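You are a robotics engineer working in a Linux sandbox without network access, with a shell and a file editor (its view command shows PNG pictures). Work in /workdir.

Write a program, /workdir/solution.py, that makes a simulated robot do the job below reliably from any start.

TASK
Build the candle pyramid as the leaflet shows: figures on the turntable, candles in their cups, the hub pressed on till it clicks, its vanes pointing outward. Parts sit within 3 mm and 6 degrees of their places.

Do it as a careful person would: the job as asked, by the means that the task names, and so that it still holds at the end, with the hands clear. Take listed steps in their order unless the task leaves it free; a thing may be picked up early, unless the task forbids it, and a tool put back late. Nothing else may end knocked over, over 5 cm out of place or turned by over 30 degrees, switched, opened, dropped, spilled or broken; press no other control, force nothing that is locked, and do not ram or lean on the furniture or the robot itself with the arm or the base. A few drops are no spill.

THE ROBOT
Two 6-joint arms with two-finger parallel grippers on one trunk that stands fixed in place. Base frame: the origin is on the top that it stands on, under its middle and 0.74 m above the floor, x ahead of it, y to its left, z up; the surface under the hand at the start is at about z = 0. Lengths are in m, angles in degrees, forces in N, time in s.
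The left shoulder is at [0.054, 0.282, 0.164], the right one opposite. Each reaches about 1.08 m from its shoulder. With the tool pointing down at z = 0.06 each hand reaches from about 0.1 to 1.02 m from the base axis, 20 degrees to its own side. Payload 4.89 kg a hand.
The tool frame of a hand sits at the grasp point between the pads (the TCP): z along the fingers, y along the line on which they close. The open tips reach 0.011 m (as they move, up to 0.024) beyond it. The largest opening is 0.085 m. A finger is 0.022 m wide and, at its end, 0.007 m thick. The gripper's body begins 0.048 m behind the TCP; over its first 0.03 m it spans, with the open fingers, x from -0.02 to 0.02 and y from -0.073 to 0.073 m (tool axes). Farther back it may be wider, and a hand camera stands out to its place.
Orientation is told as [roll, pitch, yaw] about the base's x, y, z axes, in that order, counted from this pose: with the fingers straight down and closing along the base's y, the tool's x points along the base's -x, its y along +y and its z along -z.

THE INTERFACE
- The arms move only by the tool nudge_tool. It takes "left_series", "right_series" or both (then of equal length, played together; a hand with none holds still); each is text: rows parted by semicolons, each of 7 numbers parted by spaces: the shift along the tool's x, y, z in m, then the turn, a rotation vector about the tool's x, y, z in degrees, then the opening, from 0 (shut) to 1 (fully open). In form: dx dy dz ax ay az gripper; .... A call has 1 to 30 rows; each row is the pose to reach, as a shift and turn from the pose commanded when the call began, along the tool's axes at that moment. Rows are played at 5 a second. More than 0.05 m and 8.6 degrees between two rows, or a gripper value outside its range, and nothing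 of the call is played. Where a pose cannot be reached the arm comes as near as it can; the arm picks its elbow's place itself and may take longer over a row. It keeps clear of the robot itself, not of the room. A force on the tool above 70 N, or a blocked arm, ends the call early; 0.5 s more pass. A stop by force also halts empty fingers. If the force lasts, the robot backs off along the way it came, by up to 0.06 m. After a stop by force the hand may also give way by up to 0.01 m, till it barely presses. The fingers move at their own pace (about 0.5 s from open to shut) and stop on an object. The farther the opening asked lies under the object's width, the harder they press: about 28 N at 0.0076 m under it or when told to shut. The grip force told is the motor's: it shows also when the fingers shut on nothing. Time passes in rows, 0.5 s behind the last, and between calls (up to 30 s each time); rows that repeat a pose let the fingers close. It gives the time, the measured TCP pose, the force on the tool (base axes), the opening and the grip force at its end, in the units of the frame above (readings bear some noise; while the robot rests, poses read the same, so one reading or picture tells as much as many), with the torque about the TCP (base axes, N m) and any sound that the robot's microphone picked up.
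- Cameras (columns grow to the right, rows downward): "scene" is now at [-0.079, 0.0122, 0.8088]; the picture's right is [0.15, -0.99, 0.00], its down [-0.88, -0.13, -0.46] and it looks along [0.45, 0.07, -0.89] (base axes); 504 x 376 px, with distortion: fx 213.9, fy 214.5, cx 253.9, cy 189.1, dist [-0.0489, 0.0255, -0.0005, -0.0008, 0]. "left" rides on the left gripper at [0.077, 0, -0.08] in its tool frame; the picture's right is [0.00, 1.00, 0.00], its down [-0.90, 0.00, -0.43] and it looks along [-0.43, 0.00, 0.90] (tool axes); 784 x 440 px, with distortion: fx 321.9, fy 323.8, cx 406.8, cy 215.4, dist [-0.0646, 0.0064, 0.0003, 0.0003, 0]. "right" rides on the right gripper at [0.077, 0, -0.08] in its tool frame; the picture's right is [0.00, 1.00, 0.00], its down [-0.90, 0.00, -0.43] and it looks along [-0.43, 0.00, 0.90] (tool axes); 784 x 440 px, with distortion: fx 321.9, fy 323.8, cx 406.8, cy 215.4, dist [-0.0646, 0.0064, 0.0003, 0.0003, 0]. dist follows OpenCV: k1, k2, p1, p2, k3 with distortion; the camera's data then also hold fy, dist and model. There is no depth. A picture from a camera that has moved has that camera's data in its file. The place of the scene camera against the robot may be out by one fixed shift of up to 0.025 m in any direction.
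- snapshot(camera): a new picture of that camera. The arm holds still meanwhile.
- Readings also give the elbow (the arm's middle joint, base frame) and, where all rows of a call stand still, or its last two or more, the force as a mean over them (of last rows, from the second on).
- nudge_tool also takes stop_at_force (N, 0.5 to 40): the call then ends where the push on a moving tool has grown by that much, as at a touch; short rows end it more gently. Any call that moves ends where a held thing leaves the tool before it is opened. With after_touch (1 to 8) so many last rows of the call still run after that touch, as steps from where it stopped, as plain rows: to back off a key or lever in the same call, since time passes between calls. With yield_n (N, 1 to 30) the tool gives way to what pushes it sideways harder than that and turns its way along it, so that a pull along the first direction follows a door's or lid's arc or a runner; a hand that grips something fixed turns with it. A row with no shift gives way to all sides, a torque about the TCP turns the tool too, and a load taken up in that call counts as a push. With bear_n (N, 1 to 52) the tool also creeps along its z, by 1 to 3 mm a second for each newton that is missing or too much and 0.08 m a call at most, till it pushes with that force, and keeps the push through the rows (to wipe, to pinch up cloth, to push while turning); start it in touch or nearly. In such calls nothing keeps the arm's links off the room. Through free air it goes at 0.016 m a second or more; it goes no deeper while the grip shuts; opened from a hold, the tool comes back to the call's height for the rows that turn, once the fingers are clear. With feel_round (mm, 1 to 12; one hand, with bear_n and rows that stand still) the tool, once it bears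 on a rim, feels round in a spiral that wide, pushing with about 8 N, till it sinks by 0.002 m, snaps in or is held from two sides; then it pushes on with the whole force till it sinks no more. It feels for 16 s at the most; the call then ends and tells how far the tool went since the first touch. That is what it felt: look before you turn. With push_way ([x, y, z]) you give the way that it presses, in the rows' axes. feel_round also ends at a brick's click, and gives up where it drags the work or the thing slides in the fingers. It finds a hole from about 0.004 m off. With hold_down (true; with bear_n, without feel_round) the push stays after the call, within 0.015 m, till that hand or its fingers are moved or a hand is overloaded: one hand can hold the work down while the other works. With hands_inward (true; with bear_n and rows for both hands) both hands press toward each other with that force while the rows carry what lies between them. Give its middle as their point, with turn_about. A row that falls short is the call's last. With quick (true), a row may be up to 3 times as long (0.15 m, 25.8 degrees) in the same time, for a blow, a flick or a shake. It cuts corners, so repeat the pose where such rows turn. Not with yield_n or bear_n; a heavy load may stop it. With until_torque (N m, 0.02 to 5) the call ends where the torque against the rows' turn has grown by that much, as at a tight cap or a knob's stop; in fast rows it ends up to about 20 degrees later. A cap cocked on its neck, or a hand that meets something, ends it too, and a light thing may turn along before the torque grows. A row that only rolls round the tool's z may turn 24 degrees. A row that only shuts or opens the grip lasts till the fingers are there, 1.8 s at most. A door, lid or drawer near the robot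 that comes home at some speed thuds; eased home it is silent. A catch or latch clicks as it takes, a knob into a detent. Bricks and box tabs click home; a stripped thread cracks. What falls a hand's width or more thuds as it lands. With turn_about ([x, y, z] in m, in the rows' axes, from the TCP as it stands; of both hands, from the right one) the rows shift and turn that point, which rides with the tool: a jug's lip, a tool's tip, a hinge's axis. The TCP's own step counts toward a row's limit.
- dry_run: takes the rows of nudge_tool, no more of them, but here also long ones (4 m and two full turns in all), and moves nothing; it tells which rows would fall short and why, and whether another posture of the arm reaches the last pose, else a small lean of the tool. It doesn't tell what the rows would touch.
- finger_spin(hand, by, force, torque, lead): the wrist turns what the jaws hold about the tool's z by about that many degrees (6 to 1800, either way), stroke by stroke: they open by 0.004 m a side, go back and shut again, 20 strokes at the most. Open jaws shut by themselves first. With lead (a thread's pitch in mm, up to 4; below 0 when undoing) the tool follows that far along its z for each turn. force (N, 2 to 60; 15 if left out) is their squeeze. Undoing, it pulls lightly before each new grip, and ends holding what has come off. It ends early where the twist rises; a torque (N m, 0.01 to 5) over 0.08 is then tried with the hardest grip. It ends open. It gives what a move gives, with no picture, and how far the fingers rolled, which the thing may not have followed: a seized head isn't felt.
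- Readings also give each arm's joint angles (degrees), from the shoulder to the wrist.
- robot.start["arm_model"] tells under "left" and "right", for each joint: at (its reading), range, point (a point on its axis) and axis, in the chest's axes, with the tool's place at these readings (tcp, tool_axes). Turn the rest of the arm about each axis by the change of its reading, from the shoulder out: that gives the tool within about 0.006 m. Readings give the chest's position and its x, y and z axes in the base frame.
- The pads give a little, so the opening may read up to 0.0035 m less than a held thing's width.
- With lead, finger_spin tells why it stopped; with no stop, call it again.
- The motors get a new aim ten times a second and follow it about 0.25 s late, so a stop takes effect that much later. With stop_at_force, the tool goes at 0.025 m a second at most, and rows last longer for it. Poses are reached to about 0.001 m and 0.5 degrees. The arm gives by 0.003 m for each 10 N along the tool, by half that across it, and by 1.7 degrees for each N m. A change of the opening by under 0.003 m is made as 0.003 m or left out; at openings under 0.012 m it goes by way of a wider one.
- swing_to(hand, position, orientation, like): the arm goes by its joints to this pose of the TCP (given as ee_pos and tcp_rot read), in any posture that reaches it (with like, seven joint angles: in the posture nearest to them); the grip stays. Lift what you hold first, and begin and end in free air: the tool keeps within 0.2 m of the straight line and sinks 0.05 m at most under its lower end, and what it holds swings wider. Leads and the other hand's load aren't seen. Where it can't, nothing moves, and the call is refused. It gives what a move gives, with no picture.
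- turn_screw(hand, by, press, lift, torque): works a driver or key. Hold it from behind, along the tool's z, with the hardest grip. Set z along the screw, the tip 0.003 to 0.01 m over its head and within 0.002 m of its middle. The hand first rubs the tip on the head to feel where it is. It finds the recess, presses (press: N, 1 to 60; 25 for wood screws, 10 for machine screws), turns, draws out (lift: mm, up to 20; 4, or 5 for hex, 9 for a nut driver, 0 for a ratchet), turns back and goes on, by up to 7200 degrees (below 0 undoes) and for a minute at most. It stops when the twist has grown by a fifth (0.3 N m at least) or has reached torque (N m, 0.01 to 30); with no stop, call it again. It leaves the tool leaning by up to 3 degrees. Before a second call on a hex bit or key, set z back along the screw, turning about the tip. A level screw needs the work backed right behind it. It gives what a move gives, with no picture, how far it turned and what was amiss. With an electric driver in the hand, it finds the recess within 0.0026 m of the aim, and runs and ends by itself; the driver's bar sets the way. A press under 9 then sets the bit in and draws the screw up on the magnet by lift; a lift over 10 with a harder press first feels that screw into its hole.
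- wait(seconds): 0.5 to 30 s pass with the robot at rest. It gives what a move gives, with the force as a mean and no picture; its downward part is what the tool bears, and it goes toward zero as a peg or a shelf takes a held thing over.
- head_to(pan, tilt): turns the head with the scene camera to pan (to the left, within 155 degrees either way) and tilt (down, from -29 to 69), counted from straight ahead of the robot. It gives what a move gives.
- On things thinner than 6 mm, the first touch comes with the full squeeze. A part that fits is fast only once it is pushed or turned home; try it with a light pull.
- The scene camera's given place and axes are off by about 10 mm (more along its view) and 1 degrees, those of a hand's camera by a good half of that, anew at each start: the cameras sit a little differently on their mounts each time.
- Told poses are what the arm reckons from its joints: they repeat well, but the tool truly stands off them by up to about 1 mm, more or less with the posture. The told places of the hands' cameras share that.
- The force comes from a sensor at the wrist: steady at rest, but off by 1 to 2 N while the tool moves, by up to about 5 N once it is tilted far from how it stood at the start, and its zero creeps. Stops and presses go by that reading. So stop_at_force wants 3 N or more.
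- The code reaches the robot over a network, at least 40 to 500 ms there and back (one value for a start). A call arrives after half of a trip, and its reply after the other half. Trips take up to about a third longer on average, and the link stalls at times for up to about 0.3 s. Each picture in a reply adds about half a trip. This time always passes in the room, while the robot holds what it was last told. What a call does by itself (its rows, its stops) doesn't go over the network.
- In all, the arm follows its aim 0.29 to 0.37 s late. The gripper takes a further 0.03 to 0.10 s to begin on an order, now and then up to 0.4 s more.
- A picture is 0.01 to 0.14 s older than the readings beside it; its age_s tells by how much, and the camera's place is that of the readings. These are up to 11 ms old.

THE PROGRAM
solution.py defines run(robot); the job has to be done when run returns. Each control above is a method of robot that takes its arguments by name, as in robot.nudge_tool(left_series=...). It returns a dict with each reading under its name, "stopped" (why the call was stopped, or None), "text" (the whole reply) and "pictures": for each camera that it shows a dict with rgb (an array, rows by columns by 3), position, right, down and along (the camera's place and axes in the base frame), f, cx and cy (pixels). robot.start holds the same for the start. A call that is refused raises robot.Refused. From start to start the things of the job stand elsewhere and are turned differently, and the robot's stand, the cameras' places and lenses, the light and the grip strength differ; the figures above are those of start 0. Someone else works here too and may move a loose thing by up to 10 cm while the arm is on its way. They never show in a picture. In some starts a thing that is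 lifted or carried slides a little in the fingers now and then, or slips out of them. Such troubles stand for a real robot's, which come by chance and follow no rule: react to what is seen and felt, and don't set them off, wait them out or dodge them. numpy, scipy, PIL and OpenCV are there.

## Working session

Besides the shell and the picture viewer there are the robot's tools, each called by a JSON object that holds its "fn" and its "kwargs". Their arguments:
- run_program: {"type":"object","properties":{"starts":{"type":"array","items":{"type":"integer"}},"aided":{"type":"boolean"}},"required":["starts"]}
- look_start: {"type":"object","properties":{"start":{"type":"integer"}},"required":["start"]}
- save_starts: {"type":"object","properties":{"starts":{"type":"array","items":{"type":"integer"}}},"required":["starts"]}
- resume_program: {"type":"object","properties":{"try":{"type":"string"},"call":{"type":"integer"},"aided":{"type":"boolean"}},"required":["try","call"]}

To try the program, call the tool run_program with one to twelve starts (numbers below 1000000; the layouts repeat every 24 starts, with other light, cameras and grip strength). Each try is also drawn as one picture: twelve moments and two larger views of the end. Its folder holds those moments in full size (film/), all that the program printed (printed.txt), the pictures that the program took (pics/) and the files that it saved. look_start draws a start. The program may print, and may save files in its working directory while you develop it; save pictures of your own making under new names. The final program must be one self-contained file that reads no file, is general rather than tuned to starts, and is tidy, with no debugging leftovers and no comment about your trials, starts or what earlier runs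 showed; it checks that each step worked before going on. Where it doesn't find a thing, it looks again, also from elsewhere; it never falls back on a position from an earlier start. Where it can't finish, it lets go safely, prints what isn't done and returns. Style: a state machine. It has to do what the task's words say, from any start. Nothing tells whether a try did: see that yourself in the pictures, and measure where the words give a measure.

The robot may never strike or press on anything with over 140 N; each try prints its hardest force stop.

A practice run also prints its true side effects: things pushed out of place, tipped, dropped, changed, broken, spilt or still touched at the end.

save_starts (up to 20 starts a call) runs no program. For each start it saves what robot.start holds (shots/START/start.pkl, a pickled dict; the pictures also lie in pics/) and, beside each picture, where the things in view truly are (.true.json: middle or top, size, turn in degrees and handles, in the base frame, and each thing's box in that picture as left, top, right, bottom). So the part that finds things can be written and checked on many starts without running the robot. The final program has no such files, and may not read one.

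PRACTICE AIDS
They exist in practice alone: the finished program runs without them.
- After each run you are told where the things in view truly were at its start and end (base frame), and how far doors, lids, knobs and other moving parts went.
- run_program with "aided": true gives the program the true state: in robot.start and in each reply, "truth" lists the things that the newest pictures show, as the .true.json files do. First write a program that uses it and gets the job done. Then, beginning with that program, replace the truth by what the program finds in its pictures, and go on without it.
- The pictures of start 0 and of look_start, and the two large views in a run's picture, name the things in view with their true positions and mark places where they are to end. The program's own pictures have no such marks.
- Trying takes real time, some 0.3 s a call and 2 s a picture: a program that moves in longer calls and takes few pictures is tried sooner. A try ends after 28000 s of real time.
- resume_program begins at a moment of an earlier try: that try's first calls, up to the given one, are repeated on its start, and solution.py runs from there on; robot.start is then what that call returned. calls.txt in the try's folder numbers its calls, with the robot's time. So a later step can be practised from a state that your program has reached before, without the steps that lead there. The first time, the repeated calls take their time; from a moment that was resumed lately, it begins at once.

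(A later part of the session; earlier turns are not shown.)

```bash
cd /workdir && cat src/d_kinematics.py src/e_arm.py src/f_room.py
```

```text
# ---------------------------------------------------------------- kinematics

class Linkage:
    """One arm in its elbow-up posture. The left one is worked out as the right one's mirror image."""

    def __init__(self, model, chest):
        used = [i for i, axis in enumerate(model["axis"]) if any(axis)]
        pivots = np.array(model["point"])[used] + chest
        axes = unit(np.array(model["axis"])[used])
        across = axes[1]
        links = np.diff(pivots, axis=0)
        flat = length(links - np.outer(links @ across, across))
        self.mirror = np.array([1.0, -np.sign(pivots[0, 1]), 1.0])
        self.foot = pivots[0] * self.mirror
        self.upper, self.fore = flat[1], flat[2]
        self.wrist = abs(links[4] @ axes[4])
        self.offsets = np.abs((pivots - pivots[0]) @ across)
        self.hand = abs((np.array(model["tcp"]) + chest - pivots[4]) @ axes[5])
        self.limits = np.radians(np.array(model["range"])[used] + [5.0, -5.0])
        self.limits[2, 0] = np.radians(20.0)
        self.limits[4] = np.radians([20.0, 160.0])

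    @staticmethod
    def _axes(pan):
        zero = np.zeros_like(pan)
        return np.stack([np.cos(pan), np.sin(pan), zero], -1), np.stack([-np.sin(pan), np.cos(pan), zero], -1)

    def joints(self, poses):
        """Joint angles for a stack of tool poses, and which of the poses are in reach."""
        x, z, place = (poses[:, :3, k] * self.mirror for k in (0, 2, 3))
        centre = place - self.hand * z - self.foot
        sine = self.offsets[5] / np.maximum(length(centre[:, :2]), 1e-6)
        pan = np.arctan2(centre[:, 1], centre[:, 0]) - np.arcsin(np.minimum(sine, 1.0))
        ahead, across = self._axes(pan)
        lean = np.sum(z * across, 1)
        normal = unit(across * lean[:, None] - z)
        out = np.cross(across, normal)
        dip = np.arctan2(np.sum(normal * ahead, 1), normal[:, 2])
        knuckle = centre - self.wrist * out
        far, high = np.sum(knuckle * ahead, 1), knuckle[:, 2]
        cosine = (far ** 2 + high ** 2 - self.upper ** 2 - self.fore ** 2) / (2 * self.upper * self.fore)
        elbow = np.arccos(np.clip(cosine, -1.0, 1.0))
        lift = np.arctan2(far, high) - np.arctan2(self.fore * np.sin(elbow), self.upper + self.fore * np.cos(elbow))
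        roll = np.arctan2(np.sum(x * np.cross(out, z), 1), -np.sum(x * out, 1))
        angles = np.stack([pan, lift, elbow, lift + elbow - dip, np.arccos(np.clip(lean, -1.0, 1.0)), roll], 1)
        within = (angles > self.limits[:, 0]) & (angles < self.limits[:, 1])
        return angles, within.all(1) & (sine < 0.8)

    def _chain(self, angles):
        pan, lift, elbow, nod = angles.T[:4, :, None]
        ahead, across = self._axes(pan[:, 0])
        bend = self.foot + self.upper * (ahead * np.sin(lift) + UP * np.cos(lift))
        knuckle = bend + self.fore * (ahead * np.sin(lift + elbow) + UP * np.cos(lift + elbow))
        dip = lift + elbow - nod
        return across, ahead * np.cos(dip) - UP * np.sin(dip), bend, knuckle

    def poses(self, angles):
        across, out, _, knuckle = self._chain(angles)
        swing, roll = angles.T[4:, :, None]
        z = across * np.cos(swing) - np.cross(out, across) * np.sin(swing)
        x = np.cross(out, z) * np.sin(roll) - out * np.cos(roll)
        place = knuckle + self.offsets[5] * across + self.wrist * out + self.hand * z
        x, z, place = x * self.mirror, z * self.mirror, place * self.mirror
        poses = np.tile(np.eye(4), (len(angles), 1, 1))
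        poses[:, :3] = np.stack([x, np.cross(z, x), z, place], -1)
        return poses

    def capsules(self, angles):
        """(ends, other ends, radius) of the foot, shoulder, upper arm, elbow, forearm and two wrist links."""
        across, out, bend, knuckle = self._chain(angles)
        foot = np.broadcast_to(self.foot, bend.shape)
        upper, wrist = self.offsets[1] * across, knuckle + self.offsets[5] * across
        links = [(foot - 0.15 * UP, foot + 0.02 * UP, 0.062),
                 (foot + 0.038 * across, foot + 0.158 * across, 0.06),
                 (foot + upper, bend + upper, 0.05),
                 (bend, bend + 0.147 * across, 0.06),
                 (bend, knuckle, 0.042),
                 (knuckle - 0.013 * across, wrist, 0.04),
                 (wrist - 0.01 * out, wrist + 0.11 * out, 0.04)]
        return [(a * self.mirror, b * self.mirror, radius) for a, b, radius in links]


def capsule_distance(points, a, b, radius):
    """Distances of points (k, n, 3) from one capsule, or from k capsules."""
    offset, axis = points - a[..., None, :], (b - a)[..., None, :]
    share = np.clip(np.sum(offset * axis, -1) / np.sum(axis * axis, -1), 0.0, 1.0)
    return length(offset - share[..., None] * axis) - radius


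# ---------------------------------------------------------------- arms

FULLY_OPEN = 0.085
PICK_SPARE, RELEASE_SPARE = 0.022, 0.008
STANDOFF, HOVER = 0.07, 0.025
MOST_ROWS = 30


class Setback(Exception):
    """A step did not go as planned."""


def rows_needed(poses, pace):
    """The running count of rows along a stack of poses, at so many metres a row."""
    shifts = length(np.diff(poses[:, :3, 3], axis=0))
    turns = Rotation.from_matrix(poses[1:, :3, :3] @ poses[:-1, :3, :3].swapaxes(1, 2)).magnitude()
    return np.r_[0.0, np.cumsum(np.maximum(shifts / pace, np.degrees(turns) / min(7.5, pace / MM)))]


def straight(start, end, pace):
    count = int(rows_needed(np.array([start, end]), pace)[-1]) + 1
    return line(start, end, np.arange(1, count + 1) / count)


class Arm:
    """One arm with its gripper and its camera. aim is the commanded pose of the tool, pose the true one."""

    def __init__(self, robot, side):
        self.robot, self.side, self.reply = robot, side, robot.start
        self.linkage = Linkage(robot.start["arm_model"][side], np.array(robot.start["chest position"]))
        self.aim = self.pose = camera_pose(robot.start["pictures"][side]) @ inverse(CAMERA_IN_TOOL)
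        self.opening = FULLY_OPEN
        self.mount, self.table = np.eye(4), None
        self.heard = ""

    def reading(self, name):
        return self.reply[f"{self.side}_{name}"]

    @property
    def width(self):
        return float(np.clip(self.reading("grip_width"), 0.0, FULLY_OPEN))

    def hand(self, pose):
        return [Thing(kind, pose) for kind in hand_kinds(round(self.width / MM))]

    def picture(self):
        """A new picture. Its camera's place also tells the tool's pose more finely than a reading does."""
        picture = self.robot.snapshot(camera=self.side)["pictures"][self.side]
        self.found_at(camera_pose(picture) @ inverse(CAMERA_IN_TOOL))
        return picture

    def found_at(self, pose):
        """Takes note of a measured pose. The tool lands within a millimetre of its aim, now here and now there."""
        self.aim, self.pose = shift(*np.clip((self.aim - pose)[:3, 3], -0.25 * MM, 0.25 * MM)) @ pose, pose

    def series(self, poses):
        steps = inverse(self.aim) @ np.array(poses)
        turns = Rotation.from_matrix(steps[:, :3, :3]).as_rotvec(degrees=True)
        for before, row in itertools.pairwise(turns):
            if length(row - before) > 180:
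                row -= 360 * unit(row)
        rows = np.c_[steps[:, :3, 3], turns, np.full(len(steps), self.opening / FULLY_OPEN)]
        return {f"{self.side}_series": "; ".join(" ".join(f"{value:.6f}" for value in row) for row in rows)}

    def can_play(self, poses):
        some = poses[::-(len(poses) // MOST_ROWS + 1)][::-1]
        return "would fall short" not in self.robot.dry_run(**self.series(some))["text"]

    def play(self, poses, **options):
        """Moves through the poses and comes to rest. Tells whether the tool got to the last one."""
        poses = list(poses) + [poses[-1]] * 2
        for first in range(0, len(poses), MOST_ROWS):
            rows = poses[first:first + MOST_ROWS]
            self.reply = self.robot.nudge_tool(**self.series(rows), **options)
            self.heard += str(self.reply.get("heard", ""))
            self.aim = self.pose = rows[-1]
            place, (roll, pitch, yaw) = self.reading("ee_pos"), self.reading("tcp_rot")
            if self.reply["stopped"] or "out of reach" in self.reply["text"] or length(self.aim[:3, 3] - place) > 0.015:
                self.aim = min(rows, key=lambda row: length(row[:3, 3] - place))
                self.found_at(tool_pose(place, yaw, pitch) @ turn("x", -roll))
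                return False
        return True

    def slide(self, *goals, pace=0.005, force=8):
        """Goes gently along straight lines, and stops at a touch. Tells whether it got there."""
        legs = [straight(start, end, pace) for start, end in zip((self.aim,) + goals, goals)]
        return self.play(np.concatenate(legs), stop_at_force=force)

    def open_to(self, opening):
        self.opening = min(opening, FULLY_OPEN)
        self.play([self.aim] * 3)


# ---------------------------------------------------------------- keeping clear

TIGHT, ENOUGH, AMPLE = 0.006, 0.02, 0.03
SELF_MARGIN = 0.02
MAST = [(np.array(a), np.array(b), radius) for a, b, radius in (
    ((0, 0, 0), (0, 0, 0.03), 0.055), ((-0.09, 0, 0.07), (0.07, 0, 0.07), 0.03),
    ((0.01, 0, 0.07), (-0.15, 0, 0.73), 0.025), ((-0.15, 0, 0.8), (-0.1, 0, 0.8), 0.08))]


def skin_beads(things):
    return [np.pad(apply(thing.pose, thing.kind.skin), ((0, 0), (0, 1))) for thing in things]


def capsule_beads(capsules):
    """Beads along single capsules, or along each of a stack of them."""
    return [np.pad(np.linspace(a, b, int(length(b - a).max() / 0.025) + 2).reshape(-1, 3),
                   ((0, 0), (0, 1)), constant_values=radius) for a, b, radius in capsules]


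def arm_beads(arm, poses):
    hands = thinned(np.concatenate(skin_beads(thing for pose in poses for thing in arm.hand(pose))), 0.012)
    return [hands] + capsule_beads(arm.linkage.capsules(arm.linkage.joints(np.array(poses))[0]))


class Room:
    """What one arm has to keep clear of: beads (x, y, z, radius), a floor, and the walls that meet in a corner."""

    def __init__(self, arm, beads, floor, corner):
        """Where the arm stands now always counts as clear, so that it can leave."""
        self.linkage, self.beads, self.floor = arm.linkage, beads, floor
        self.corner = np.maximum(corner, arm_beads(arm, [arm.aim])[0][:, :2].max(0) + ENOUGH)
        self.coarse = thinned(beads[np.argsort(-beads[:, 2])], 0.02)
        self.allowance = np.maximum(0.0, TIGHT + 2 * MM - self.link_gaps(arm.aim[None]))

    def wall_gaps(self, points):
        return (self.corner - points[..., :2]).min(-1)

    def link_gaps(self, poses):
        """How far each link is from things and walls, and the hand and the wrist from their own arm."""
        links = self.linkage.capsules(self.linkage.joints(poses)[0])
        hand = apply(poses, thinned(np.concatenate([kind.corners for kind in hand_kinds(85)]), 0.02))
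        wrist = np.stack([end for link in links[5:] for end in link[:2]], 1)
        gaps = []
        for a, b, radius in links[1:]:
            gaps.append((capsule_distance(self.coarse[:, :3], a, b, radius + 0.01) - self.coarse[:, 3]).min(1))
            gaps.append(np.minimum(self.wall_gaps(a), self.wall_gaps(b)) - radius)
        for a, b, radius in links[:4]:
            gaps.append(capsule_distance(hand, a, b, radius + SELF_MARGIN).min(1))
            gaps.append(capsule_distance(wrist, a, b, radius + SELF_MARGIN).min(1) - links[5][2])
        gaps.append(wrist[..., 2].min(1) - links[5][2] - self.floor)
        return np.array(gaps)

    def arm_gaps(self, poses):
        """The smallest gap of the links at each pose; below 0 where it is out of reach."""
        result, reachable = np.full(len(poses), -1.0), self.linkage.joints(poses)[1]
        result[reachable] = (self.link_gaps(poses[reachable]) + self.allowance).min(0)
        return result

    def gap(self, kind, pose):
        """How far a body is from everything else."""
        near = self.beads[length(self.beads[:, :3] - point(pose, kind.middle)) - self.beads[:, 3] < kind.radius + AMPLE]
        corners = apply(pose, kind.corners)
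        gaps = [AMPLE, corners[:, 2].min() - self.floor, self.wall_gaps(corners).min()]
        if len(near):
            local = (near[:, :3] - pose[:3, 3]) @ pose[:3, :3]
            gaps += [(solid.distance(local) - near[:, 3]).min() for solid in kind.solids]
        return min(gaps)

    def clearance(self, poses, bodies, least):
        """The smallest gap of the arm and its bodies (kind, pose in the tool, weight); gives up under least."""
        result = min(AMPLE, self.arm_gaps(np.array(poses)).min())
        for pose, (kind, local, weight) in itertools.product(poses, bodies):
            if result < least:
                break
            result = min(result, weight * self.gap(kind, pose @ local))
        return result

    def strain(self, poses, width):
        """How awkward it is to work at these poses, where the pads may come close: 0 to infinite."""
        bodies = [(kind, np.eye(4), weight) for kind, weight in zip(hand_kinds(round(width / MM)), (4, 1, 1))]
        gap = self.clearance(poses, bodies, TIGHT)
        return AMPLE / gap - 1 if gap >= TIGHT else np.inf

    def ways_out(self, pose, bodies):
        """Poses in free air, straight above a pose or behind it, each with its distance."""
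        least = max(min(ENOUGH, self.clearance([pose], bodies, 0.0)) - 0.004, 0.0005)
        found = [(0.0, pose)]
        for way in (UP, -pose[:3, 2]):
            for near, far in itertools.pairwise((0.0, 0.05, 0.11, 0.18, 0.26, 0.36)):
                leg = straight(shift(*way * near) @ pose, shift(*way * far) @ pose, 0.025)
                if self.clearance(leg, bodies, least) < least:
                    break
                found.append((far, leg[-1]))
        return found

    def swing(self, start, end, pace):
        """The poses on the way on which all joints turn evenly."""
        first, last = self.linkage.joints(np.array([start, end]))[0]
        shares = np.linspace(0.0, 1.0, 60)
        counts = rows_needed(self.linkage.poses(first + np.outer(shares, last - first)), pace)
        shares = np.interp(np.linspace(0.0, counts[-1], int(counts[-1]) + 2)[1:], counts, shares)
        return self.linkage.poses(first + np.outer(shares, last - first))

    def routes(self, start, end, bodies, pace):
        """Clear ways from one pose to another: straight out, a swing, and straight in."""
        pairs = sorted(itertools.product(self.ways_out(start, bodies), self.ways_out(end, bodies)),
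                       key=lambda pair: pair[0][0] + pair[1][0])
        for least in (ENOUGH, TIGHT):
            for (_, first), (_, last) in pairs:
                if all(self.clearance(poses, bodies, least) >= least
                       for poses in ([last], self.swing(first, last, 0.02))):
                    yield [*straight(start, first, pace), first, *self.swing(first, last, pace), last,
                           *straight(last, end, pace)]
```

```bash
cd /workdir && cat src/g_cell.py src/h_steps.py
```

```text
# ---------------------------------------------------------------- the work cell

SURE_TABLE = np.array([[-0.06, -0.55], [0.7, 0.53]])
TALLEST_THING = 0.26
SOUGHT = (LEAFLET, TURNTABLE, HUB, CANDLE, POST, LONG_RACK, VANE_RACK, BLOCK, CROSSBAR, FIR, SNOWMAN, VANE)
CAMERA_PLAY = doubt(1, 1, 0.15, 0.15)
PEG_PLAY = doubt(0.3, 0.3, 1, 0.01)
PLAY = {BASE: doubt(1, 0.05, 0.01, 0.5), TURNTABLE: doubt(0.2, 0.3, 1, 5), CROSSBAR: doubt(1, 0.3, 0.3, 1),
        HUB: doubt(0.3, 0.5, 0.5, 5), VANE: doubt(0.3, 0.3, 1, 1)}
BASE_VIEWS = ((0.42, 100, 0), (0.38, 170, 5), (0.4, 80, -15), (0.38, -20, 20))


class Cell:
    """Both arms and what is known of the table; moves the arms about and takes pictures."""

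    def __init__(self, robot):
        self.arms = [Arm(robot, "right"), Arm(robot, "left")]
        self.things = []
        self.area, self.floor = SURE_TABLE, TALLEST_THING

    def other(self, arm):
        return self.arms[arm is self.arms[0]]

    def all(self, kind):
        return [thing for thing in self.things if thing.kind is kind]

    @property
    def base(self):
        return self.things[0]

    def loose(self, kind):
        return [thing for thing in self.all(kind) if not thing.host]

    def riders(self, host):
        return [thing for thing in self.things if thing.rides_on(host) and thing is not host]

    def load(self, arm):
        return [thing for thing in self.things if thing.host is arm]

    def bodies(self, arm):
        return [(thing.kind, thing.local, 1) for thing in arm.hand(np.eye(4)) + self.load(arm)]

    def forget(self, lost):
        self.things = [thing for thing in self.things if not thing.rides_on(lost)]

    def room(self, arm, without=None, other_poses=()):
        other = self.other(arm)
        things = [thing for thing in self.things if thing.host is not arm and thing is not without]
        things += [Thing(PROP, leaflet.pose) for leaflet in self.all(LEAFLET)]
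        robot = np.concatenate(arm_beads(other, [other.pose, *other_poses]) + capsule_beads(MAST))
        beads = np.concatenate(skin_beads(things) + [robot + [0, 0, 0, SELF_MARGIN]])
        return Room(arm, beads, self.floor, self.area[1])

    def travel(self, arm, goals, least=ENOUGH, onward=lambda goal: []):
        """Takes an arm to the first of the goals that it can get to and go on from. Tells whether there was one."""
        room, bodies = self.room(arm), self.bodies(arm)
        free = (goal for goal in goals if room.clearance([goal], bodies, least) >= least)
        for goal in itertools.islice(free, 10):
            for route in itertools.islice(room.routes(arm.aim, goal, bodies, 0.025 if self.load(arm) else 0.04), 3):
                if arm.can_play(route + onward(goal)):
                    if not arm.play(route):
                        raise Setback(f"the {arm.side} arm was held up: {arm.reply['stopped']}")
                    return True
        return False

    def withdraw(self, arm):
        """Draws a hand gently out of a tight place: straight up with a load, else along its fingers."""
        if not self.load(arm) and not arm.opening:
            arm.open_to(arm.width + RELEASE_SPARE)
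        if self.room(arm).clearance([arm.aim], self.bodies(arm), ENOUGH) < ENOUGH:
            arm.slide(*(raised if self.load(arm) else backed_off)(arm.aim, STANDOFF))

    def rise(self, arm):
        """Takes an arm straight up, as far as it goes toward its resting height."""
        self.travel(arm, [shift(z=height - arm.pose[2, 3]) @ arm.pose for height in (0.6, 0.52, 0.44)], TIGHT)

    def park(self, arm):
        goals = [tool_pose(np.array([x, y, z]) * arm.linkage.mirror)
                 for z in (0.58, 0.45) for x, y in ((0.45, -0.35), (0.48, -0.24), (0.55, -0.15))]
        if min(length(goal[:3, 3] - arm.pose[:3, 3]) for goal in goals[:2]) > 0.02:
            self.travel(arm, goals)

    def look(self, arm):
        picture = arm.picture()
        if arm.table is None:
            arm.table = table_tint(picture["rgb"])
        return Shot(picture, arm.mount, arm.table, [thing for each in self.arms for thing in each.hand(each.pose)])

    def view(self, arm, target, distance, yaw, pitch):
        """A list of one picture of a place from about this distance and side, or of none."""
        changes = sorted(itertools.product((1.0, 1.2, 1.45), spread(160, 20), spread(45, 15)),
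                         key=lambda change: np.abs(change) @ [5, 1 / 40, 1 / 15])
        yaw *= arm.linkage.mirror[1]
        goals = (viewing_pose(target, distance * farther, yaw + aside, pitch + lean) for farther, aside, lean in changes)
        return [self.look(arm)] if self.travel(arm, goals) else []

    def survey(self):
        """Looks the table over with each camera, calibrates them on the base and notes what stands where."""
        views, self.things = [], []
        for arm in self.arms:
            arm.mount = np.eye(4)
            arm.play(straight(arm.aim, shift(z=max(0.0, self.floor + 0.08 - arm.aim[2, 3])) @ arm.aim, 0.04))
        for arm in self.arms:
            self.rise(self.other(arm))
            if self.all(TURNTABLE) or views:
                self.park(self.other(arm))
            shots = []
            for x, y, yaw, pitch in ((0.36, -0.1, 0, 22), (0.36, -0.36, 0, 22), (0.22, 0.15, 75, 0)):
                shots += self.view(arm, np.array([x, y, 0.0]) * arm.linkage.mirror, 0.5, yaw, pitch)
            for base in self.all(BASE) or guesses(BASE, shift(), shots, self.area, 1):
                for side in BASE_VIEWS:
                    shots += self.view(arm, base.middle, *side)
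            views.append(shots)
            base = calibrate(views, self.area)
            if base is None:
                raise Setback("the base is not seen well enough")
            self.things = [base] + search(TURNTABLE, TURNTABLE.stands, sum(views, []), self.area, [base], 1)
        shots = sum(views, [])
        self.area = table_area(shots)
        for _ in range(2):
            self.take_stock(shots, False)
            refine_mounts(views, self.things)
        for arm, some in zip(self.arms, views):
            arm.mount = inverse(some[0].told) @ some[0].pose
        return shots

    def missing(self, kinds):
        return [kind for kind in kinds if len(self.all(kind)) < kind.count]

    def take_stock(self, shots, fallen):
        for kind in self.missing(SOUGHT):
            rests = kind.stands + kind.lies * fallen
            self.things += search(kind, rests, shots, self.area, self.things, kind.count - len(self.all(kind)))

    def seek(self, kinds, near, shots=()):
        """Looks for missing things from ever more places, beginning near one. Tells whether all were found."""
        shots = list(shots)
        spots = [np.r_[self.area[0] + np.ptp(self.area, axis=0) * share, 0.0]
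                 for share in itertools.product((0.27, 0.73), (0.13, 0.38, 0.62, 0.87))]
        spots = [near] * 3 + sorted(spots, key=lambda spot: length(spot - near)) * 2
        for count, spot in enumerate(spots):
            if not self.missing(kinds):
                break
            arm = self.arms[int(spot[1] > 0)]
            self.make_ready_to_look(arm)
            shots += self.view(arm, spot, 0.36, *((0, 20), (110, 0), (-110, 5))[count % 3])
            if len(shots) > 1:
                self.take_stock(shots, not self.floor or count > 5)
        return not self.missing(kinds)

    def make_ready_to_look(self, arm):
        self.park(self.other(arm))
        if arm.opening < FULLY_OPEN:
            self.park(arm)
            arm.open_to(FULLY_OPEN)

    def track(self, shots, loose=()):
        """Fits all that is built, and parts that may be farther off, to new pictures. Gives what is not borne out."""
        built = [thing for thing in [self.base] + self.riders(self.base) if thing not in loose]
        fit = Fit([([shot], CAMERA_PLAY) for shot in shots] + [([thing], LOOSE) for thing in loose]
                  + [([thing], PLAY.get(thing.kind, PEG_PLAY)) for thing in built])
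        before = [thing.local for thing in built]
        fit.run([*built, *loose], shots, self.things, (6, 4, 2.5, 1.5, 1.5))
        gone = [thing for thing in built if is_gone(thing, shots, self.things)]
        if gone:
            for thing, local in zip(built, before):
                thing.local = local
        return gone

    def review(self):
        """Looks at what is built from several sides. Follows the base and the turntable, and forgets what is gone."""
        base, shots = self.base, []
        for arm in self.arms:
            if not self.load(arm):
                self.make_ready_to_look(arm)
                for yaw in (60, 135):
                    shots += self.view(arm, base.middle + 0.07 * UP, 0.36, yaw, -15)
        if is_gone(base, shots, self.things):
            for found in search(BASE, BASE.stands, shots, self.area, [], 1):
                base.pose = nearest_alike(BASE, found.pose, base.pose)
        for turntable in self.all(TURNTABLE):
            if any(is_gone(thing, shots, self.things) for thing in self.riders(turntable)):
                most_alike(turntable, level_steps([(0, 0)], range(0, 360, 2)), turntable.middle, shots,
                           self.riders(turntable))
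            elif turntable.host and not self.riders(turntable):
                find_spin(turntable, shots, self.things)
        gone = self.track(shots)
        if base in gone:
            raise Setback("the base is not seen")
        for thing in gone:
            self.forget(thing)

    def watch(self, worker, part, seat, poses):
        """Brings the other hand's camera to where it sees a part and its seat from the side."""
        watcher = self.other(worker)
        skins = [np.concatenate(skin_beads(things))[:, :3]
                 for things in ([part], [thing for thing in self.things if thing is not part])]
        marks = [thinned(skin[length(skin - place) < 0.045], 0.008)
                 for skin, place in zip(skins, (part.pose[:3, 3], seat[:3, 3]))]
        screens = [thing for thing in self.things if thing.kind in (POST, LEAFLET, VANE, CANDLE) and thing is not part]
        screens += worker.hand(worker.pose)
        target = seat[:3, 3] + 0.02 * UP

        def merit(option):
            distance, yaw, pitch = option
            eye = (viewing_pose(target, *option) @ CAMERA_IN_TOOL)[:3, 3]
            seen = np.prod([1.02 - hidden(eye, points, screens).mean() for points in marks])
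            across = abs(np.sin(np.radians(yaw - heading(worker.pose))))
            return np.sqrt(seen) * (0.3 + across) * np.sin(np.radians(25 - pitch)) / distance

        room = self.room(watcher, other_poses=poses)
        options = list(itertools.product((0.22, 0.26, 0.31, 0.37), range(0, 360, 15), (-40, -28, -15, 0)))
        free = room.arm_gaps(np.array([viewing_pose(target, *option) for option in options])) > ENOUGH
        ranked = (viewing_pose(target, *option) for option in sorted(itertools.compress(options, free), key=merit)[::-1])
        if watcher.opening < FULLY_OPEN:
            watcher.open_to(FULLY_OPEN)
        return self.travel(watcher, (goal for goal in ranked if room.strain([goal], FULLY_OPEN) < 0.5))


# ---------------------------------------------------------------- the steps of the leaflet

# Ways to grip each part, the better one first: the point between the pads, the width there and how
# far the finger tips pass it (millimetres), and the best lean of the tool against the part (degrees).
GRIPS = {
    TURNTABLE: [((0, 0, 172), 6, 10, -15), ((0, 0, 95), 14, 10, -45)],
    SNOWMAN: [((0, 0, 11), 25, 5, -30), ((0, 0, 31), 18, 8, -30)],
    FIR: [((0, 0, 14.5), 28.6, 6, -30), ((0, 0, 28), 22.6, 6, -30)],
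    POST: [((0, 0, 149), 16, 18, -15), ((0, 0, 85), 15.6, -2, -45)],
    CROSSBAR: [((0, 0, 9), 25.4, 6, 0), ((0, 0, 9), 25.4, 4, 0)],
    CANDLE: [((0, 0, 50), 13.6, 14, -30), ((0, 0, 45), 13.6, -2, -45)],
    HUB: [((0, 0, 16), 52, 8, -15)],
    VANE: [((18, 0, 18), 8, 4, 0), ((19.5, 0, 19), 8, 2, -15)],
}
SPINNING = (TURNTABLE, HUB)
LEANS = range(-60, 61, 15)


class Grasp:
    """A way to take a part: the arm, the tool's pose in the part's frame, and how awkward it all is."""

    def __init__(self, arm, tool, width, cost):
        self.arm, self.tool, self.width, self.cost = arm, tool, width, cost


class Step:
    """A kind of part, the kind that takes it, its seat there (millimetres), how deep it goes in and the push needed."""

    def __init__(self, kind, host, place, depth, angle=0, push=0):
        self.kind, self.host, self.depth, self.push = kind, host, depth * MM, push
        self.local = turn("z", angle) @ shift(*np.array(place) * MM)
        self.part, self.tries = None, 0

    def seat(self, cell):
        return cell.all(self.host)[0].pose @ self.local

    def seat_for(self, cell, part):
        return nearest_alike(self.kind, self.seat(cell), part.pose)

    def is_seated(self, cell, part):
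        miss = difference(self.seat_for(cell, part), part.pose)
        return length(miss[:3]) < 0.0025 and np.degrees(length(miss[3:5 if self.kind in SPINNING else 6])) < 5.5

    def working_poses(self, tool):
        return backed_off(tool, 0.0, 0.03, STANDOFF) + raised(tool, self.depth + HOVER)

    def placing_cost(self, room, tool, width):
        """Leaning toward the watching arm, or turning the own camera to its line, costs extra."""
        sideways = 0.4 * abs(tool[1, 0]) + max(0.0, -tool[1, 2] * room.linkage.mirror[1])
        return room.strain(self.working_poses(tool), width + RELEASE_SPARE) + sideways

    def grasps(self, cell, part):
        """Ways to take a part so that it can be put on its seat, the easiest first."""
        turns = spins({VANE: 1, CROSSBAR: 2}.get(part.kind, 24))
        stride = len(turns) // (part.kind.turns or len(turns))
        rooms = {arm: cell.room(arm, without=part) for arm in cell.arms}
        options = [(1.5 * rank + abs(lean - grip[3]) / 25 + 0.6 * back + (part.pose[1, 3] * arm.linkage.mirror[1] > 0),
                    arm, grip, lean, back)
                   for arm in cell.arms for rank, grip in enumerate(GRIPS[part.kind]) for lean in LEANS
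                   for back in range(1 + (part.kind is VANE))]
        found = []
        for cost, arm, (at, width, depth, _), lean, back in sorted(options, key=lambda option: option[0]):
            if any(grasp.cost < cost for grasp in found):
                break
            tool = tool_pose(np.array(at) * MM, 180 * back, lean) @ shift(z=(depth - finger_tip(width)) * MM)
            if min(solid.distance(apply(inverse(tool), part.kind.skin)).min() for solid in PALM.solids) < TIGHT:
                continue
            placing = [self.placing_cost(rooms[arm], self.seat(cell) @ spin @ tool, width * MM) for spin in turns]
            for index, spin in enumerate(turns):
                total = cost + min(placing[index % stride::stride])
                if total < np.inf:
                    pose = part.pose @ spin @ tool
                    total += rooms[arm].strain(backed_off(pose, 0.0, 0.03, STANDOFF) + raised(pose, 0.04),
                                               width * MM + PICK_SPARE)
                    found.append(Grasp(arm, spin @ tool, width * MM, total + abs(arm.linkage.joints(pose[None])[0][0, 5]) / 20))
        return sorted((grasp for grasp in found if grasp.cost < np.inf), key=lambda grasp: grasp.cost)


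def leaflet_steps():
    return ([Step(TURNTABLE, BASE, (0, 0, 16), 18)]
            + [Step(kind, TURNTABLE, (*peg, 27.5), 10.5) for kind, peg in zip((SNOWMAN, FIR), PEGS)]
            + [Step(POST, BASE, (*socket, 16), 16) for socket in SOCKETS]
            + [Step(CROSSBAR, BASE, (0, 0, 170), 46)]
            + [Step(CANDLE, BASE, (*cup, 16), 13) for cup in CUPS]
            + [Step(HUB, TURNTABLE, (0, 0, 188.5), 11.5, push=30)]
            + [Step(VANE, HUB, (17.5, 0, 12.6), 12, angle) for angle in (0, 180, 60, 240, 120, 300)])
```

```bash
cd /workdir && cat src/j_job.py; cat harness.py dev.sh build.sh lg.sh sub.py
```

```text
# ---------------------------------------------------------------- the job

MOST_SETBACKS = 7
TOUCH, NUDGE = 4, 10
OVER_RIM, SEATED, POST_TENON = 0.003, 0.0015, 0.016
FEELERS = [(0, 0), (0, 0), (0.6, 0), (-0.6, 0), (0, 0.6), (0, -0.6)]


class State(enum.Enum):
    SURVEY = enum.auto()
    CHOOSE = enum.auto()
    SEEK = enum.auto()
    APPROACH = enum.auto()
    GRIP = enum.auto()
    CARRY = enum.auto()
    LINE_UP = enum.auto()
    INSERT = enum.auto()
    RELEASE = enum.auto()
    PRESS = enum.auto()
    CHECK = enum.auto()
    RECOVER = enum.auto()
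    INSPECT = enum.auto()
    PUT_BACK = enum.auto()
    FINISH = enum.auto()
    DONE = enum.auto()


class Job:
    """The state machine. Each state has the method of its name, which returns the next state."""

    def __init__(self, robot):
        self.robot, self.cell, self.steps = robot, Cell(robot), leaflet_steps()
        self.state = State.SURVEY
        self.step = self.part = self.grasp = self.origin = self.entry = None
        self.last_seen = np.r_[SURE_TABLE.mean(0), 0.0]
        self.misses = 0
        self.setbacks = collections.Counter()

    def advance(self):
        try:
            self.state = getattr(self, self.state.name.lower())()
        except (Setback, self.robot.Refused) as setback:
            print(f"{self.state.name}: {setback}")
            self.setbacks[self.step] += 1
            onward = State.RECOVER if self.setbacks[self.step] < MOST_SETBACKS else State.PUT_BACK
            self.state = {State.PUT_BACK: State.FINISH, State.FINISH: State.DONE}.get(self.state, onward)

    @property
    def arm(self):
        return self.grasp.arm

    @property
    def holding(self):
        return any(self.cell.load(arm) for arm in self.cell.arms)

    def survey(self):
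        cell = self.cell
        shots = cell.survey()
        cell.seek([LEAFLET, *GRIPS], cell.base.middle, shots)
        cell.floor = 0.0
        return State.CHOOSE

    def choose(self):
        self.step = next((step for step in self.steps if not step.part), None)
        if not self.step:
            return State.INSPECT
        return State.SEEK if self.cell.missing(GRIPS) else State.APPROACH

    def seek(self):
        self.cell.seek(GRIPS, self.last_seen * [1, 1, 0])
        return State.APPROACH if self.cell.loose(self.step.kind) else State.FINISH

    def approach(self):
        cell = self.cell
        for arm in cell.arms:
            cell.park(arm)
        for self.part in sorted(cell.loose(self.step.kind), key=lambda thing: length(thing.middle - cell.base.middle)):
            for self.grasp in self.step.grasps(cell, self.part)[:8]:
                tool = self.part.pose @ self.grasp.tool
                self.arm.open_to(self.grasp.width + PICK_SPARE)
                if cell.travel(self.arm, backed_off(tool, STANDOFF), TIGHT, lambda goal: [tool]):
                    return State.GRIP
        raise Setback(f"there is no way to take the {self.step.kind.name}")

    def grip(self):
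        cell, arm, part = self.cell, self.arm, self.part
        self.last_seen = part.middle
        for ahead in (0.03, 0.0):
            seen = settle(part, [cell.look(arm)], cell.things, doubt(4, 0.3, 1, 5), (8, 5, 3, 1.5))
            if seen < 0.8 * part.kind.convincing:
                cell.forget(part)
                raise Setback(f"the {part.kind.name} is not where it was")
            if not arm.slide(*backed_off(part.pose @ self.grasp.tool, ahead, 0.0)):
                cell.forget(part)
                raise Setback("the fingers met something")
        arm.open_to(0.0)
        if abs(arm.width - self.grasp.width) > 0.004:
            cell.forget(part)
            raise Setback(f"the fingers shut to {arm.width / MM:.1f} mm")
        self.origin, arm.heard = part.pose, ""
        part.attach(arm)
        if not arm.slide(*raised(arm.aim, 0.04)):
            raise Setback(f"the {part.kind.name} does not come away")
        return State.CARRY

    def carry(self):
        cell, arm, step = self.cell, self.arm, self.step
        cell.park(cell.other(arm))
        room, height = cell.room(arm), step.depth + HOVER
        tools = [self.tool_for(step.seat(cell) @ spin) for spin in spins(step.kind.turns or 24)]
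        costs = [step.placing_cost(room, tool, self.grasp.width) for tool in tools]
        goals = [raised(tools[index], height)[0] for index in np.argsort(costs) if costs[index] < np.inf]
        if not cell.travel(arm, goals, TIGHT, lambda goal: raised(goal, -height)):
            raise Setback("there is no way to the seat")
        if not cell.watch(arm, self.part, step.seat(cell), step.working_poses(*raised(arm.pose, -height))):
            raise Setback("there is no place to watch from")
        self.misses = 0
        return State.LINE_UP

    def line_up(self):
        self.entry = self.bring_to(self.step.depth)
        if self.part.kind is CROSSBAR:
            threaded = shift(z=-0.012) @ self.entry
            over_posts = self.tool_for(shift(z=OVER_RIM) @ self.mouth(POST_TENON))
            if not self.arm.slide(threaded, over_posts, pace=MM, force=TOUCH):
                return self.missed()
            self.entry = self.bring_to(POST_TENON)
        return State.INSERT

    def insert(self):
        arm, slack = self.arm, SEATED * (2 if self.step.push else 1)
        home = self.tool_for(self.mouth(0.0))
        arm.slide(*raised(self.entry, 0.0, -2 * OVER_RIM), *raised(home, -0.003), pace=MM, force=TOUCH)
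        if (self.entry - arm.pose)[2, 3] < 2 * OVER_RIM:
            return self.missed()
        if self.height() > slack:
            arm.slide(*raised(arm.aim, -self.height() - 0.005), pace=MM, force=NUDGE)
        self.measure()
        return State.RELEASE if self.height() < slack else self.missed()

    def release(self):
        arm = self.arm
        self.part.attach(None)
        arm.open_to(arm.width + RELEASE_SPARE)
        arm.slide(*backed_off(arm.aim, STANDOFF))
        return State.PRESS if self.step.push else State.CHECK

    def press(self):
        """Presses on the middle of the part with the tips of the shut fingers, until it clicks."""
        arm = self.arm
        self.measure()
        top = point(self.part.pose, self.part.kind.corners.max(0) * UP)
        tools = [tool_pose(top + (finger_tip(0) + 10) * MM * UP, heading(arm.pose) + yaw) for yaw in (180, 135, 225, 0)]
        arm.open_to(0.0)
        if not self.step.is_seated(self.cell, self.part) or not self.cell.travel(arm, tools, TIGHT):
            raise Setback(f"the {self.part.kind.name} cannot be pressed as it sits")
        above = arm.aim
        for force in (self.step.push, 1.5 * self.step.push):
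            arm.slide(*raised(above, -0.012 - force * 0.4 * MM), pace=MM, force=force)
            arm.slide(above, force=40)
            if "snap" in arm.heard or "click" in arm.heard:
                arm.slide(*raised(above, 0.04))
                return State.CHECK
        raise Setback(f"the {self.part.kind.name} does not click")

    def check(self):
        self.measure()
        if not self.step.is_seated(self.cell, self.part):
            raise Setback(f"the {self.part.kind.name} does not sit right")
        self.part.attach(self.cell.all(self.step.host)[0])
        self.step.part = self.part
        return State.CHOOSE

    def recover(self):
        cell = self.cell
        if self.holding:
            self.arm.open_to(0.0)
            if self.arm.width < 0.003:
                print(f"The {self.part.kind.name} has slipped out.")
                self.last_seen = self.part.middle
                cell.forget(self.part)
        for arm in cell.arms:
            cell.withdraw(arm)
        return State.SURVEY if cell.floor else State.INSPECT

    def inspect(self):
        """Looks over all that is built, and opens the steps again whose parts are not in their places."""
        cell = self.cell
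        cell.review()
        for step in self.steps:
            if step.part and not (step.part in cell.things and step.is_seated(cell, step.part)):
                print(f"The {step.kind.name} is no longer in its place.")
                step.part.attach(None)
                step.part = None
        due = next((step for step in self.steps if not step.part), None)
        if self.holding:
            return State.CARRY if due is self.step else State.PUT_BACK
        return State.CHOOSE if due else State.FINISH

    def put_back(self):
        """Sets a held part down where it was taken from."""
        if self.holding:
            arm, tool = self.arm, self.tool_for(self.origin)
            self.cell.withdraw(arm)
            self.cell.park(self.cell.other(arm))
            self.cell.travel(arm, raised(tool, 0.04, 0.08, 0.15), TIGHT)
            arm.slide(*raised(arm.aim, (tool - arm.aim)[2, 3] - 0.003), force=TOUCH)
            self.part.attach(None)
            self.cell.withdraw(arm)
        return State.CHOOSE if self.setbacks[self.step] < MOST_SETBACKS else State.FINISH

    def finish(self):
        left = [step.kind.name for step in self.steps if not step.part]
        print(f"Not in place: {', '.join(left)}." if left else "The pyramid is built.")
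        for arm in self.cell.arms:
            self.cell.withdraw(arm)
            self.cell.park(arm)
        return State.DONE

    # What the states share.

    def measure(self):
        """Fits the part and all that is built to a picture from each hand."""
        cell, part = self.cell, self.part
        shots = [cell.look(arm) for arm in cell.arms]
        for gone in cell.track(shots, [part]):
            raise Setback(f"the {gone.kind.name} is not where it was")
        if agreement(part, shots, cell.things) < part.kind.convincing:
            find_slid(part, self.arm.pose, shots, cell.things)
            if agreement(part, shots, cell.things) < 0.7 * part.kind.convincing:
                raise Setback(f"the {part.kind.name} is not where it should be")

    def tool_for(self, pose):
        return pose @ inverse(self.part.local)

    def height(self):
        return (self.part.pose - self.step.seat(self.cell))[2, 3]

    def mouth(self, depth):
        """The part's pose where it is about to go onto or into what takes it, so far from its seat."""
        pose = self.step.seat_for(self.cell, self.part) @ shift(z=depth)
        if self.part.kind is CROSSBAR:
            guides = self.cell.all(TURNTABLE if depth == self.step.depth else POST)
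            tips = np.array([point(thing.pose, thing.kind.corners.max(0) * UP) for thing in guides])
            along, across, _ = (tips[-1] - tips[0]) @ pose[:3, :3]
            pose = pose @ turn("z", np.degrees(across / along) if along else 0.0)
            pose[:2, 3] = tips.mean(0)[:2]
        return pose

    def bring_to(self, depth):
        """Lines the part up just over a rim. The last bit is made by a tilt, which the arm does more finely."""
        arm, tilts = self.arm, self.part.kind is not CROSSBAR
        for near in np.linspace(0.8 if tilts else 0.45, 1.3, 7) * MM:
            self.measure()
            goal = shift(z=OVER_RIM) @ self.mouth(depth)
            miss = difference(self.part.pose, goal)
            if length(miss[:2]) < near and abs(miss[2]) < 1.5 * MM and np.degrees(length(miss[3:])) < 2:
                lever = self.part.pose[:3, 3] - arm.pose[:3, 3]
                aside = np.r_[miss[:2] + np.array(FEELERS[self.misses]) * MM, 0.0] * tilts
                return motion(np.r_[0, 0, 0, np.cross(lever, aside) / (lever @ lever)], arm.aim[:3, 3]) @ arm.aim
            if not arm.slide(*raised(self.tool_for(goal), max(0.0, -miss[2]), 0.0), force=TOUCH):
                break
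        raise Setback(f"the {self.part.kind.name} does not line up")

    def missed(self):
        self.arm.slide(self.entry)
        self.misses += 1
        if self.misses == len(FEELERS):
            raise Setback(f"the {self.part.kind.name} does not go in")
        return State.LINE_UP


def run(robot):
    job = Job(robot)
    while job.state is not State.DONE:
        job.advance()
"""dev wrapper: logs, pickles shots and the job's state"""
import pickle,io,time,glob,os,sys,traceback,json
import numpy as np
np.set_printoptions(suppress=True)
def pp(T):
    return f"[{T[0,3]*1e3:.1f} {T[1,3]*1e3:.1f} {T[2,3]*1e3:.1f}] yaw {np.degrees(np.arctan2(T[1,0],T[0,0])):.1f} tilt {np.degrees(np.arccos(np.clip(abs(T[2,2]),0,1))):.1f}"
def kinds(G): return {v.name:v for v in G.values() if isinstance(v,G['Kind'])}
def dumps(obj,G):
    K=kinds(G); HK={id(k):(w,i) for w in range(86) for i,k in enumerate(G['hand_kinds'](w))}
    class P(pickle.Pickler):
        def persistent_id(s,o):
            if isinstance(o,G['Kind']): return ('hand',)+HK[id(o)] if id(o) in HK else ('kind',o.name)
            if isinstance(o,Proxy): return ('robot',)
            if isinstance(o,G['State']): return ('state',o.name)
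            if isinstance(o,type) and G.get(o.__name__) is o and o.__module__==G['Kind'].__module__: return ('class',o.__name__)
    b=io.BytesIO(); P(b).dump(obj); return b.getvalue()
def load(f,G,robot=None):
    K=kinds(G)
    class U(pickle.Unpickler):
        def persistent_load(s,p):
            return {'hand':lambda:G['hand_kinds'](p[1])[p[2]],'kind':lambda:K[p[1]],'robot':lambda:robot,'state':lambda:G['State'][p[1]],'class':lambda:G[p[1]]}[p[0]]()
    return U(open(f,'rb')).load()
class Proxy:
    def __init__(s,r,log): s.r=r; s.start=r.start; s.Refused=r.Refused; s.n=0; s.log=log; s.truth=None
    def __getattr__(s,name):
        def call(**kw):
            t=time.time(); r=getattr(s.r,name)(**kw); s.n+=1; s.last=r
            if name=='nudge_tool':
                side='left' if 'left_series' in kw else 'right'
                extra={k:v for k,v in r.items() if not k.startswith(('left_','right_','chest','head','left j','right j','stopped in')) and k not in('t','text','stopped','pictures','truth')}
                s.log(f"    #{s.n} {side[0]} {kw[side+'_series'].count(';')+1}r",{k:v for k,v in kw.items() if 'series' not in k} or '',f"t{r['t']}",r[side+'_ee_pos'],'F',r[side+'_contact_force'],'w',r[side+'_grip_width'],(r['stopped'] or '')[:110],extra or '',f'({time.time()-t:.1f}s)')
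            if name=='dry_run' and 'short' in r['text']: s.log(f'    #{s.n} dry',r['text'][:200])
            return r
        return call
def drive(robot,G,resume=None,stop=None):
    f=open('log.txt','w'); t0=time.time()
    def log(*a): print(*a,file=f,flush=True)
    P=Proxy(robot,log); G['print']=lambda *a:(log('PRINT',*a),print(*a)); G['_log']=log
    if resume: job=load(resume,G,P); P.n=int(os.path.basename(resume).split('_')[1])
    else: job=G['Job'](P)
    os.makedirs('d',exist_ok=True)
    look=G['Cell'].look
    def look2(cell,arm):
        aim=arm.aim; s=look(cell,arm); s.n=P.n
        open(f'shot_{P.n:04d}.pkl','wb').write(dumps(dict(picture=P.last['pictures'][arm.side],mount=arm.mount,table=arm.table,hands=s.hands,job=job,side=arm.side,truth=P.last.get('truth')),G))
        log(f'    #{P.n} look {arm.side[0]}',pp(arm.pose),'off aim',np.round((arm.pose-aim)[:3,3]*1e3,1)); return s
    G['Cell'].look=look2
    agree=G['agreement']
    def agree2(thing,shots,others,**k):
        a=agree(thing,shots,others,**k); who=[sys._getframe(i).f_code.co_name for i in (1,2,3)]
        if not {'search','calibrate','best_agreeing','find_spin'}&set(who) and not (k and a>0.6): log(f'      agree {thing.kind.name} {a:.2f}',pp(thing.pose))
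        return a
    G['agreement']=agree2
    measure=G['Job'].measure
    def measure2(job,*a,**k):
        old=job.part.local; measure(job,*a,**k); seat=job.step.seat_for(job.cell,job.part); d=G['difference'](seat,job.part.pose); h=G['difference'](old,job.part.local)
        log('      off seat',np.round(d[:3]*1e3,2),np.round(np.degrees(d[3:]),1),'change',np.round(h[:3]*1e3,1),np.round(np.degrees(h[3:]),1)); return seat
    G['Job'].measure=measure2
    for arm in job.cell.arms: arm.reply={k:v for k,v in arm.reply.items() if k not in('pictures','arm_model')}
    try:
        while job.state.name!='DONE':
            open(f'job_{P.n:04d}_{job.state.name}.pkl','wb').write(dumps(job,G))
            log(f'{job.state.name} #{P.n} {job.step.kind.name if job.step else ""} real {time.time()-t0:.0f} cpu {time.process_time():.0f}')
            if stop and stop(job): break
            job.advance()
    except Exception:
        log(traceback.format_exc()); print(traceback.format_exc()[-900:])
    print('done',sum(bool(s.part) for s in job.steps),'calls',P.n,f'real {time.time()-t0:.0f} cpu {time.process_time():.0f}')
#!/bin/bash
# dev.sh [resume-pickle] [stop-expression]
cd /workdir; ./build.sh; ./build.sh solution.py
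R=None; [ -n "$1" ] && R="'/workdir/$1'"
cat >> solution.py <<F


def run(robot):
    import sys; sys.path.insert(0,'/workdir')
    import harness; harness.drive(robot,globals(),$R,lambda job:${2:-False})
F
#!/bin/bash
cd /workdir
cat src/[a-z]_*.py > ${1:-lib.py}
#!/bin/bash
# lg.sh run from to  : compact log between call numbers
awk -v a=$2 -v b=$3 'match($0,/#[0-9]+/){n=substr($0,RSTART+1,RLENGTH-1)+0} n>=a&&n<=b' runs/$1*/log.txt | grep -v "${4:-look [lr]\|agree base}" | sed "s/{'stop_at_force': \([0-9]*\)}/f\1/; s/stopped in row \([0-9]*\) ([a-z]* hand): the force on the tool changed[^{]*/FSTOP \1 /; s/([0-9.]*s)//; s/^ *//" | cut -c1-200
def sub(f,a,b):
    f='/workdir/src/'+[x for x in __import__('os').listdir('/workdir/src') if x.startswith(f+'_')][0] if len(f)==1 else f
    s=open(f).read(); assert s.count(a)==1,(f,a,s.count(a)); open(f,'w').write(s.replace(a,b))
```

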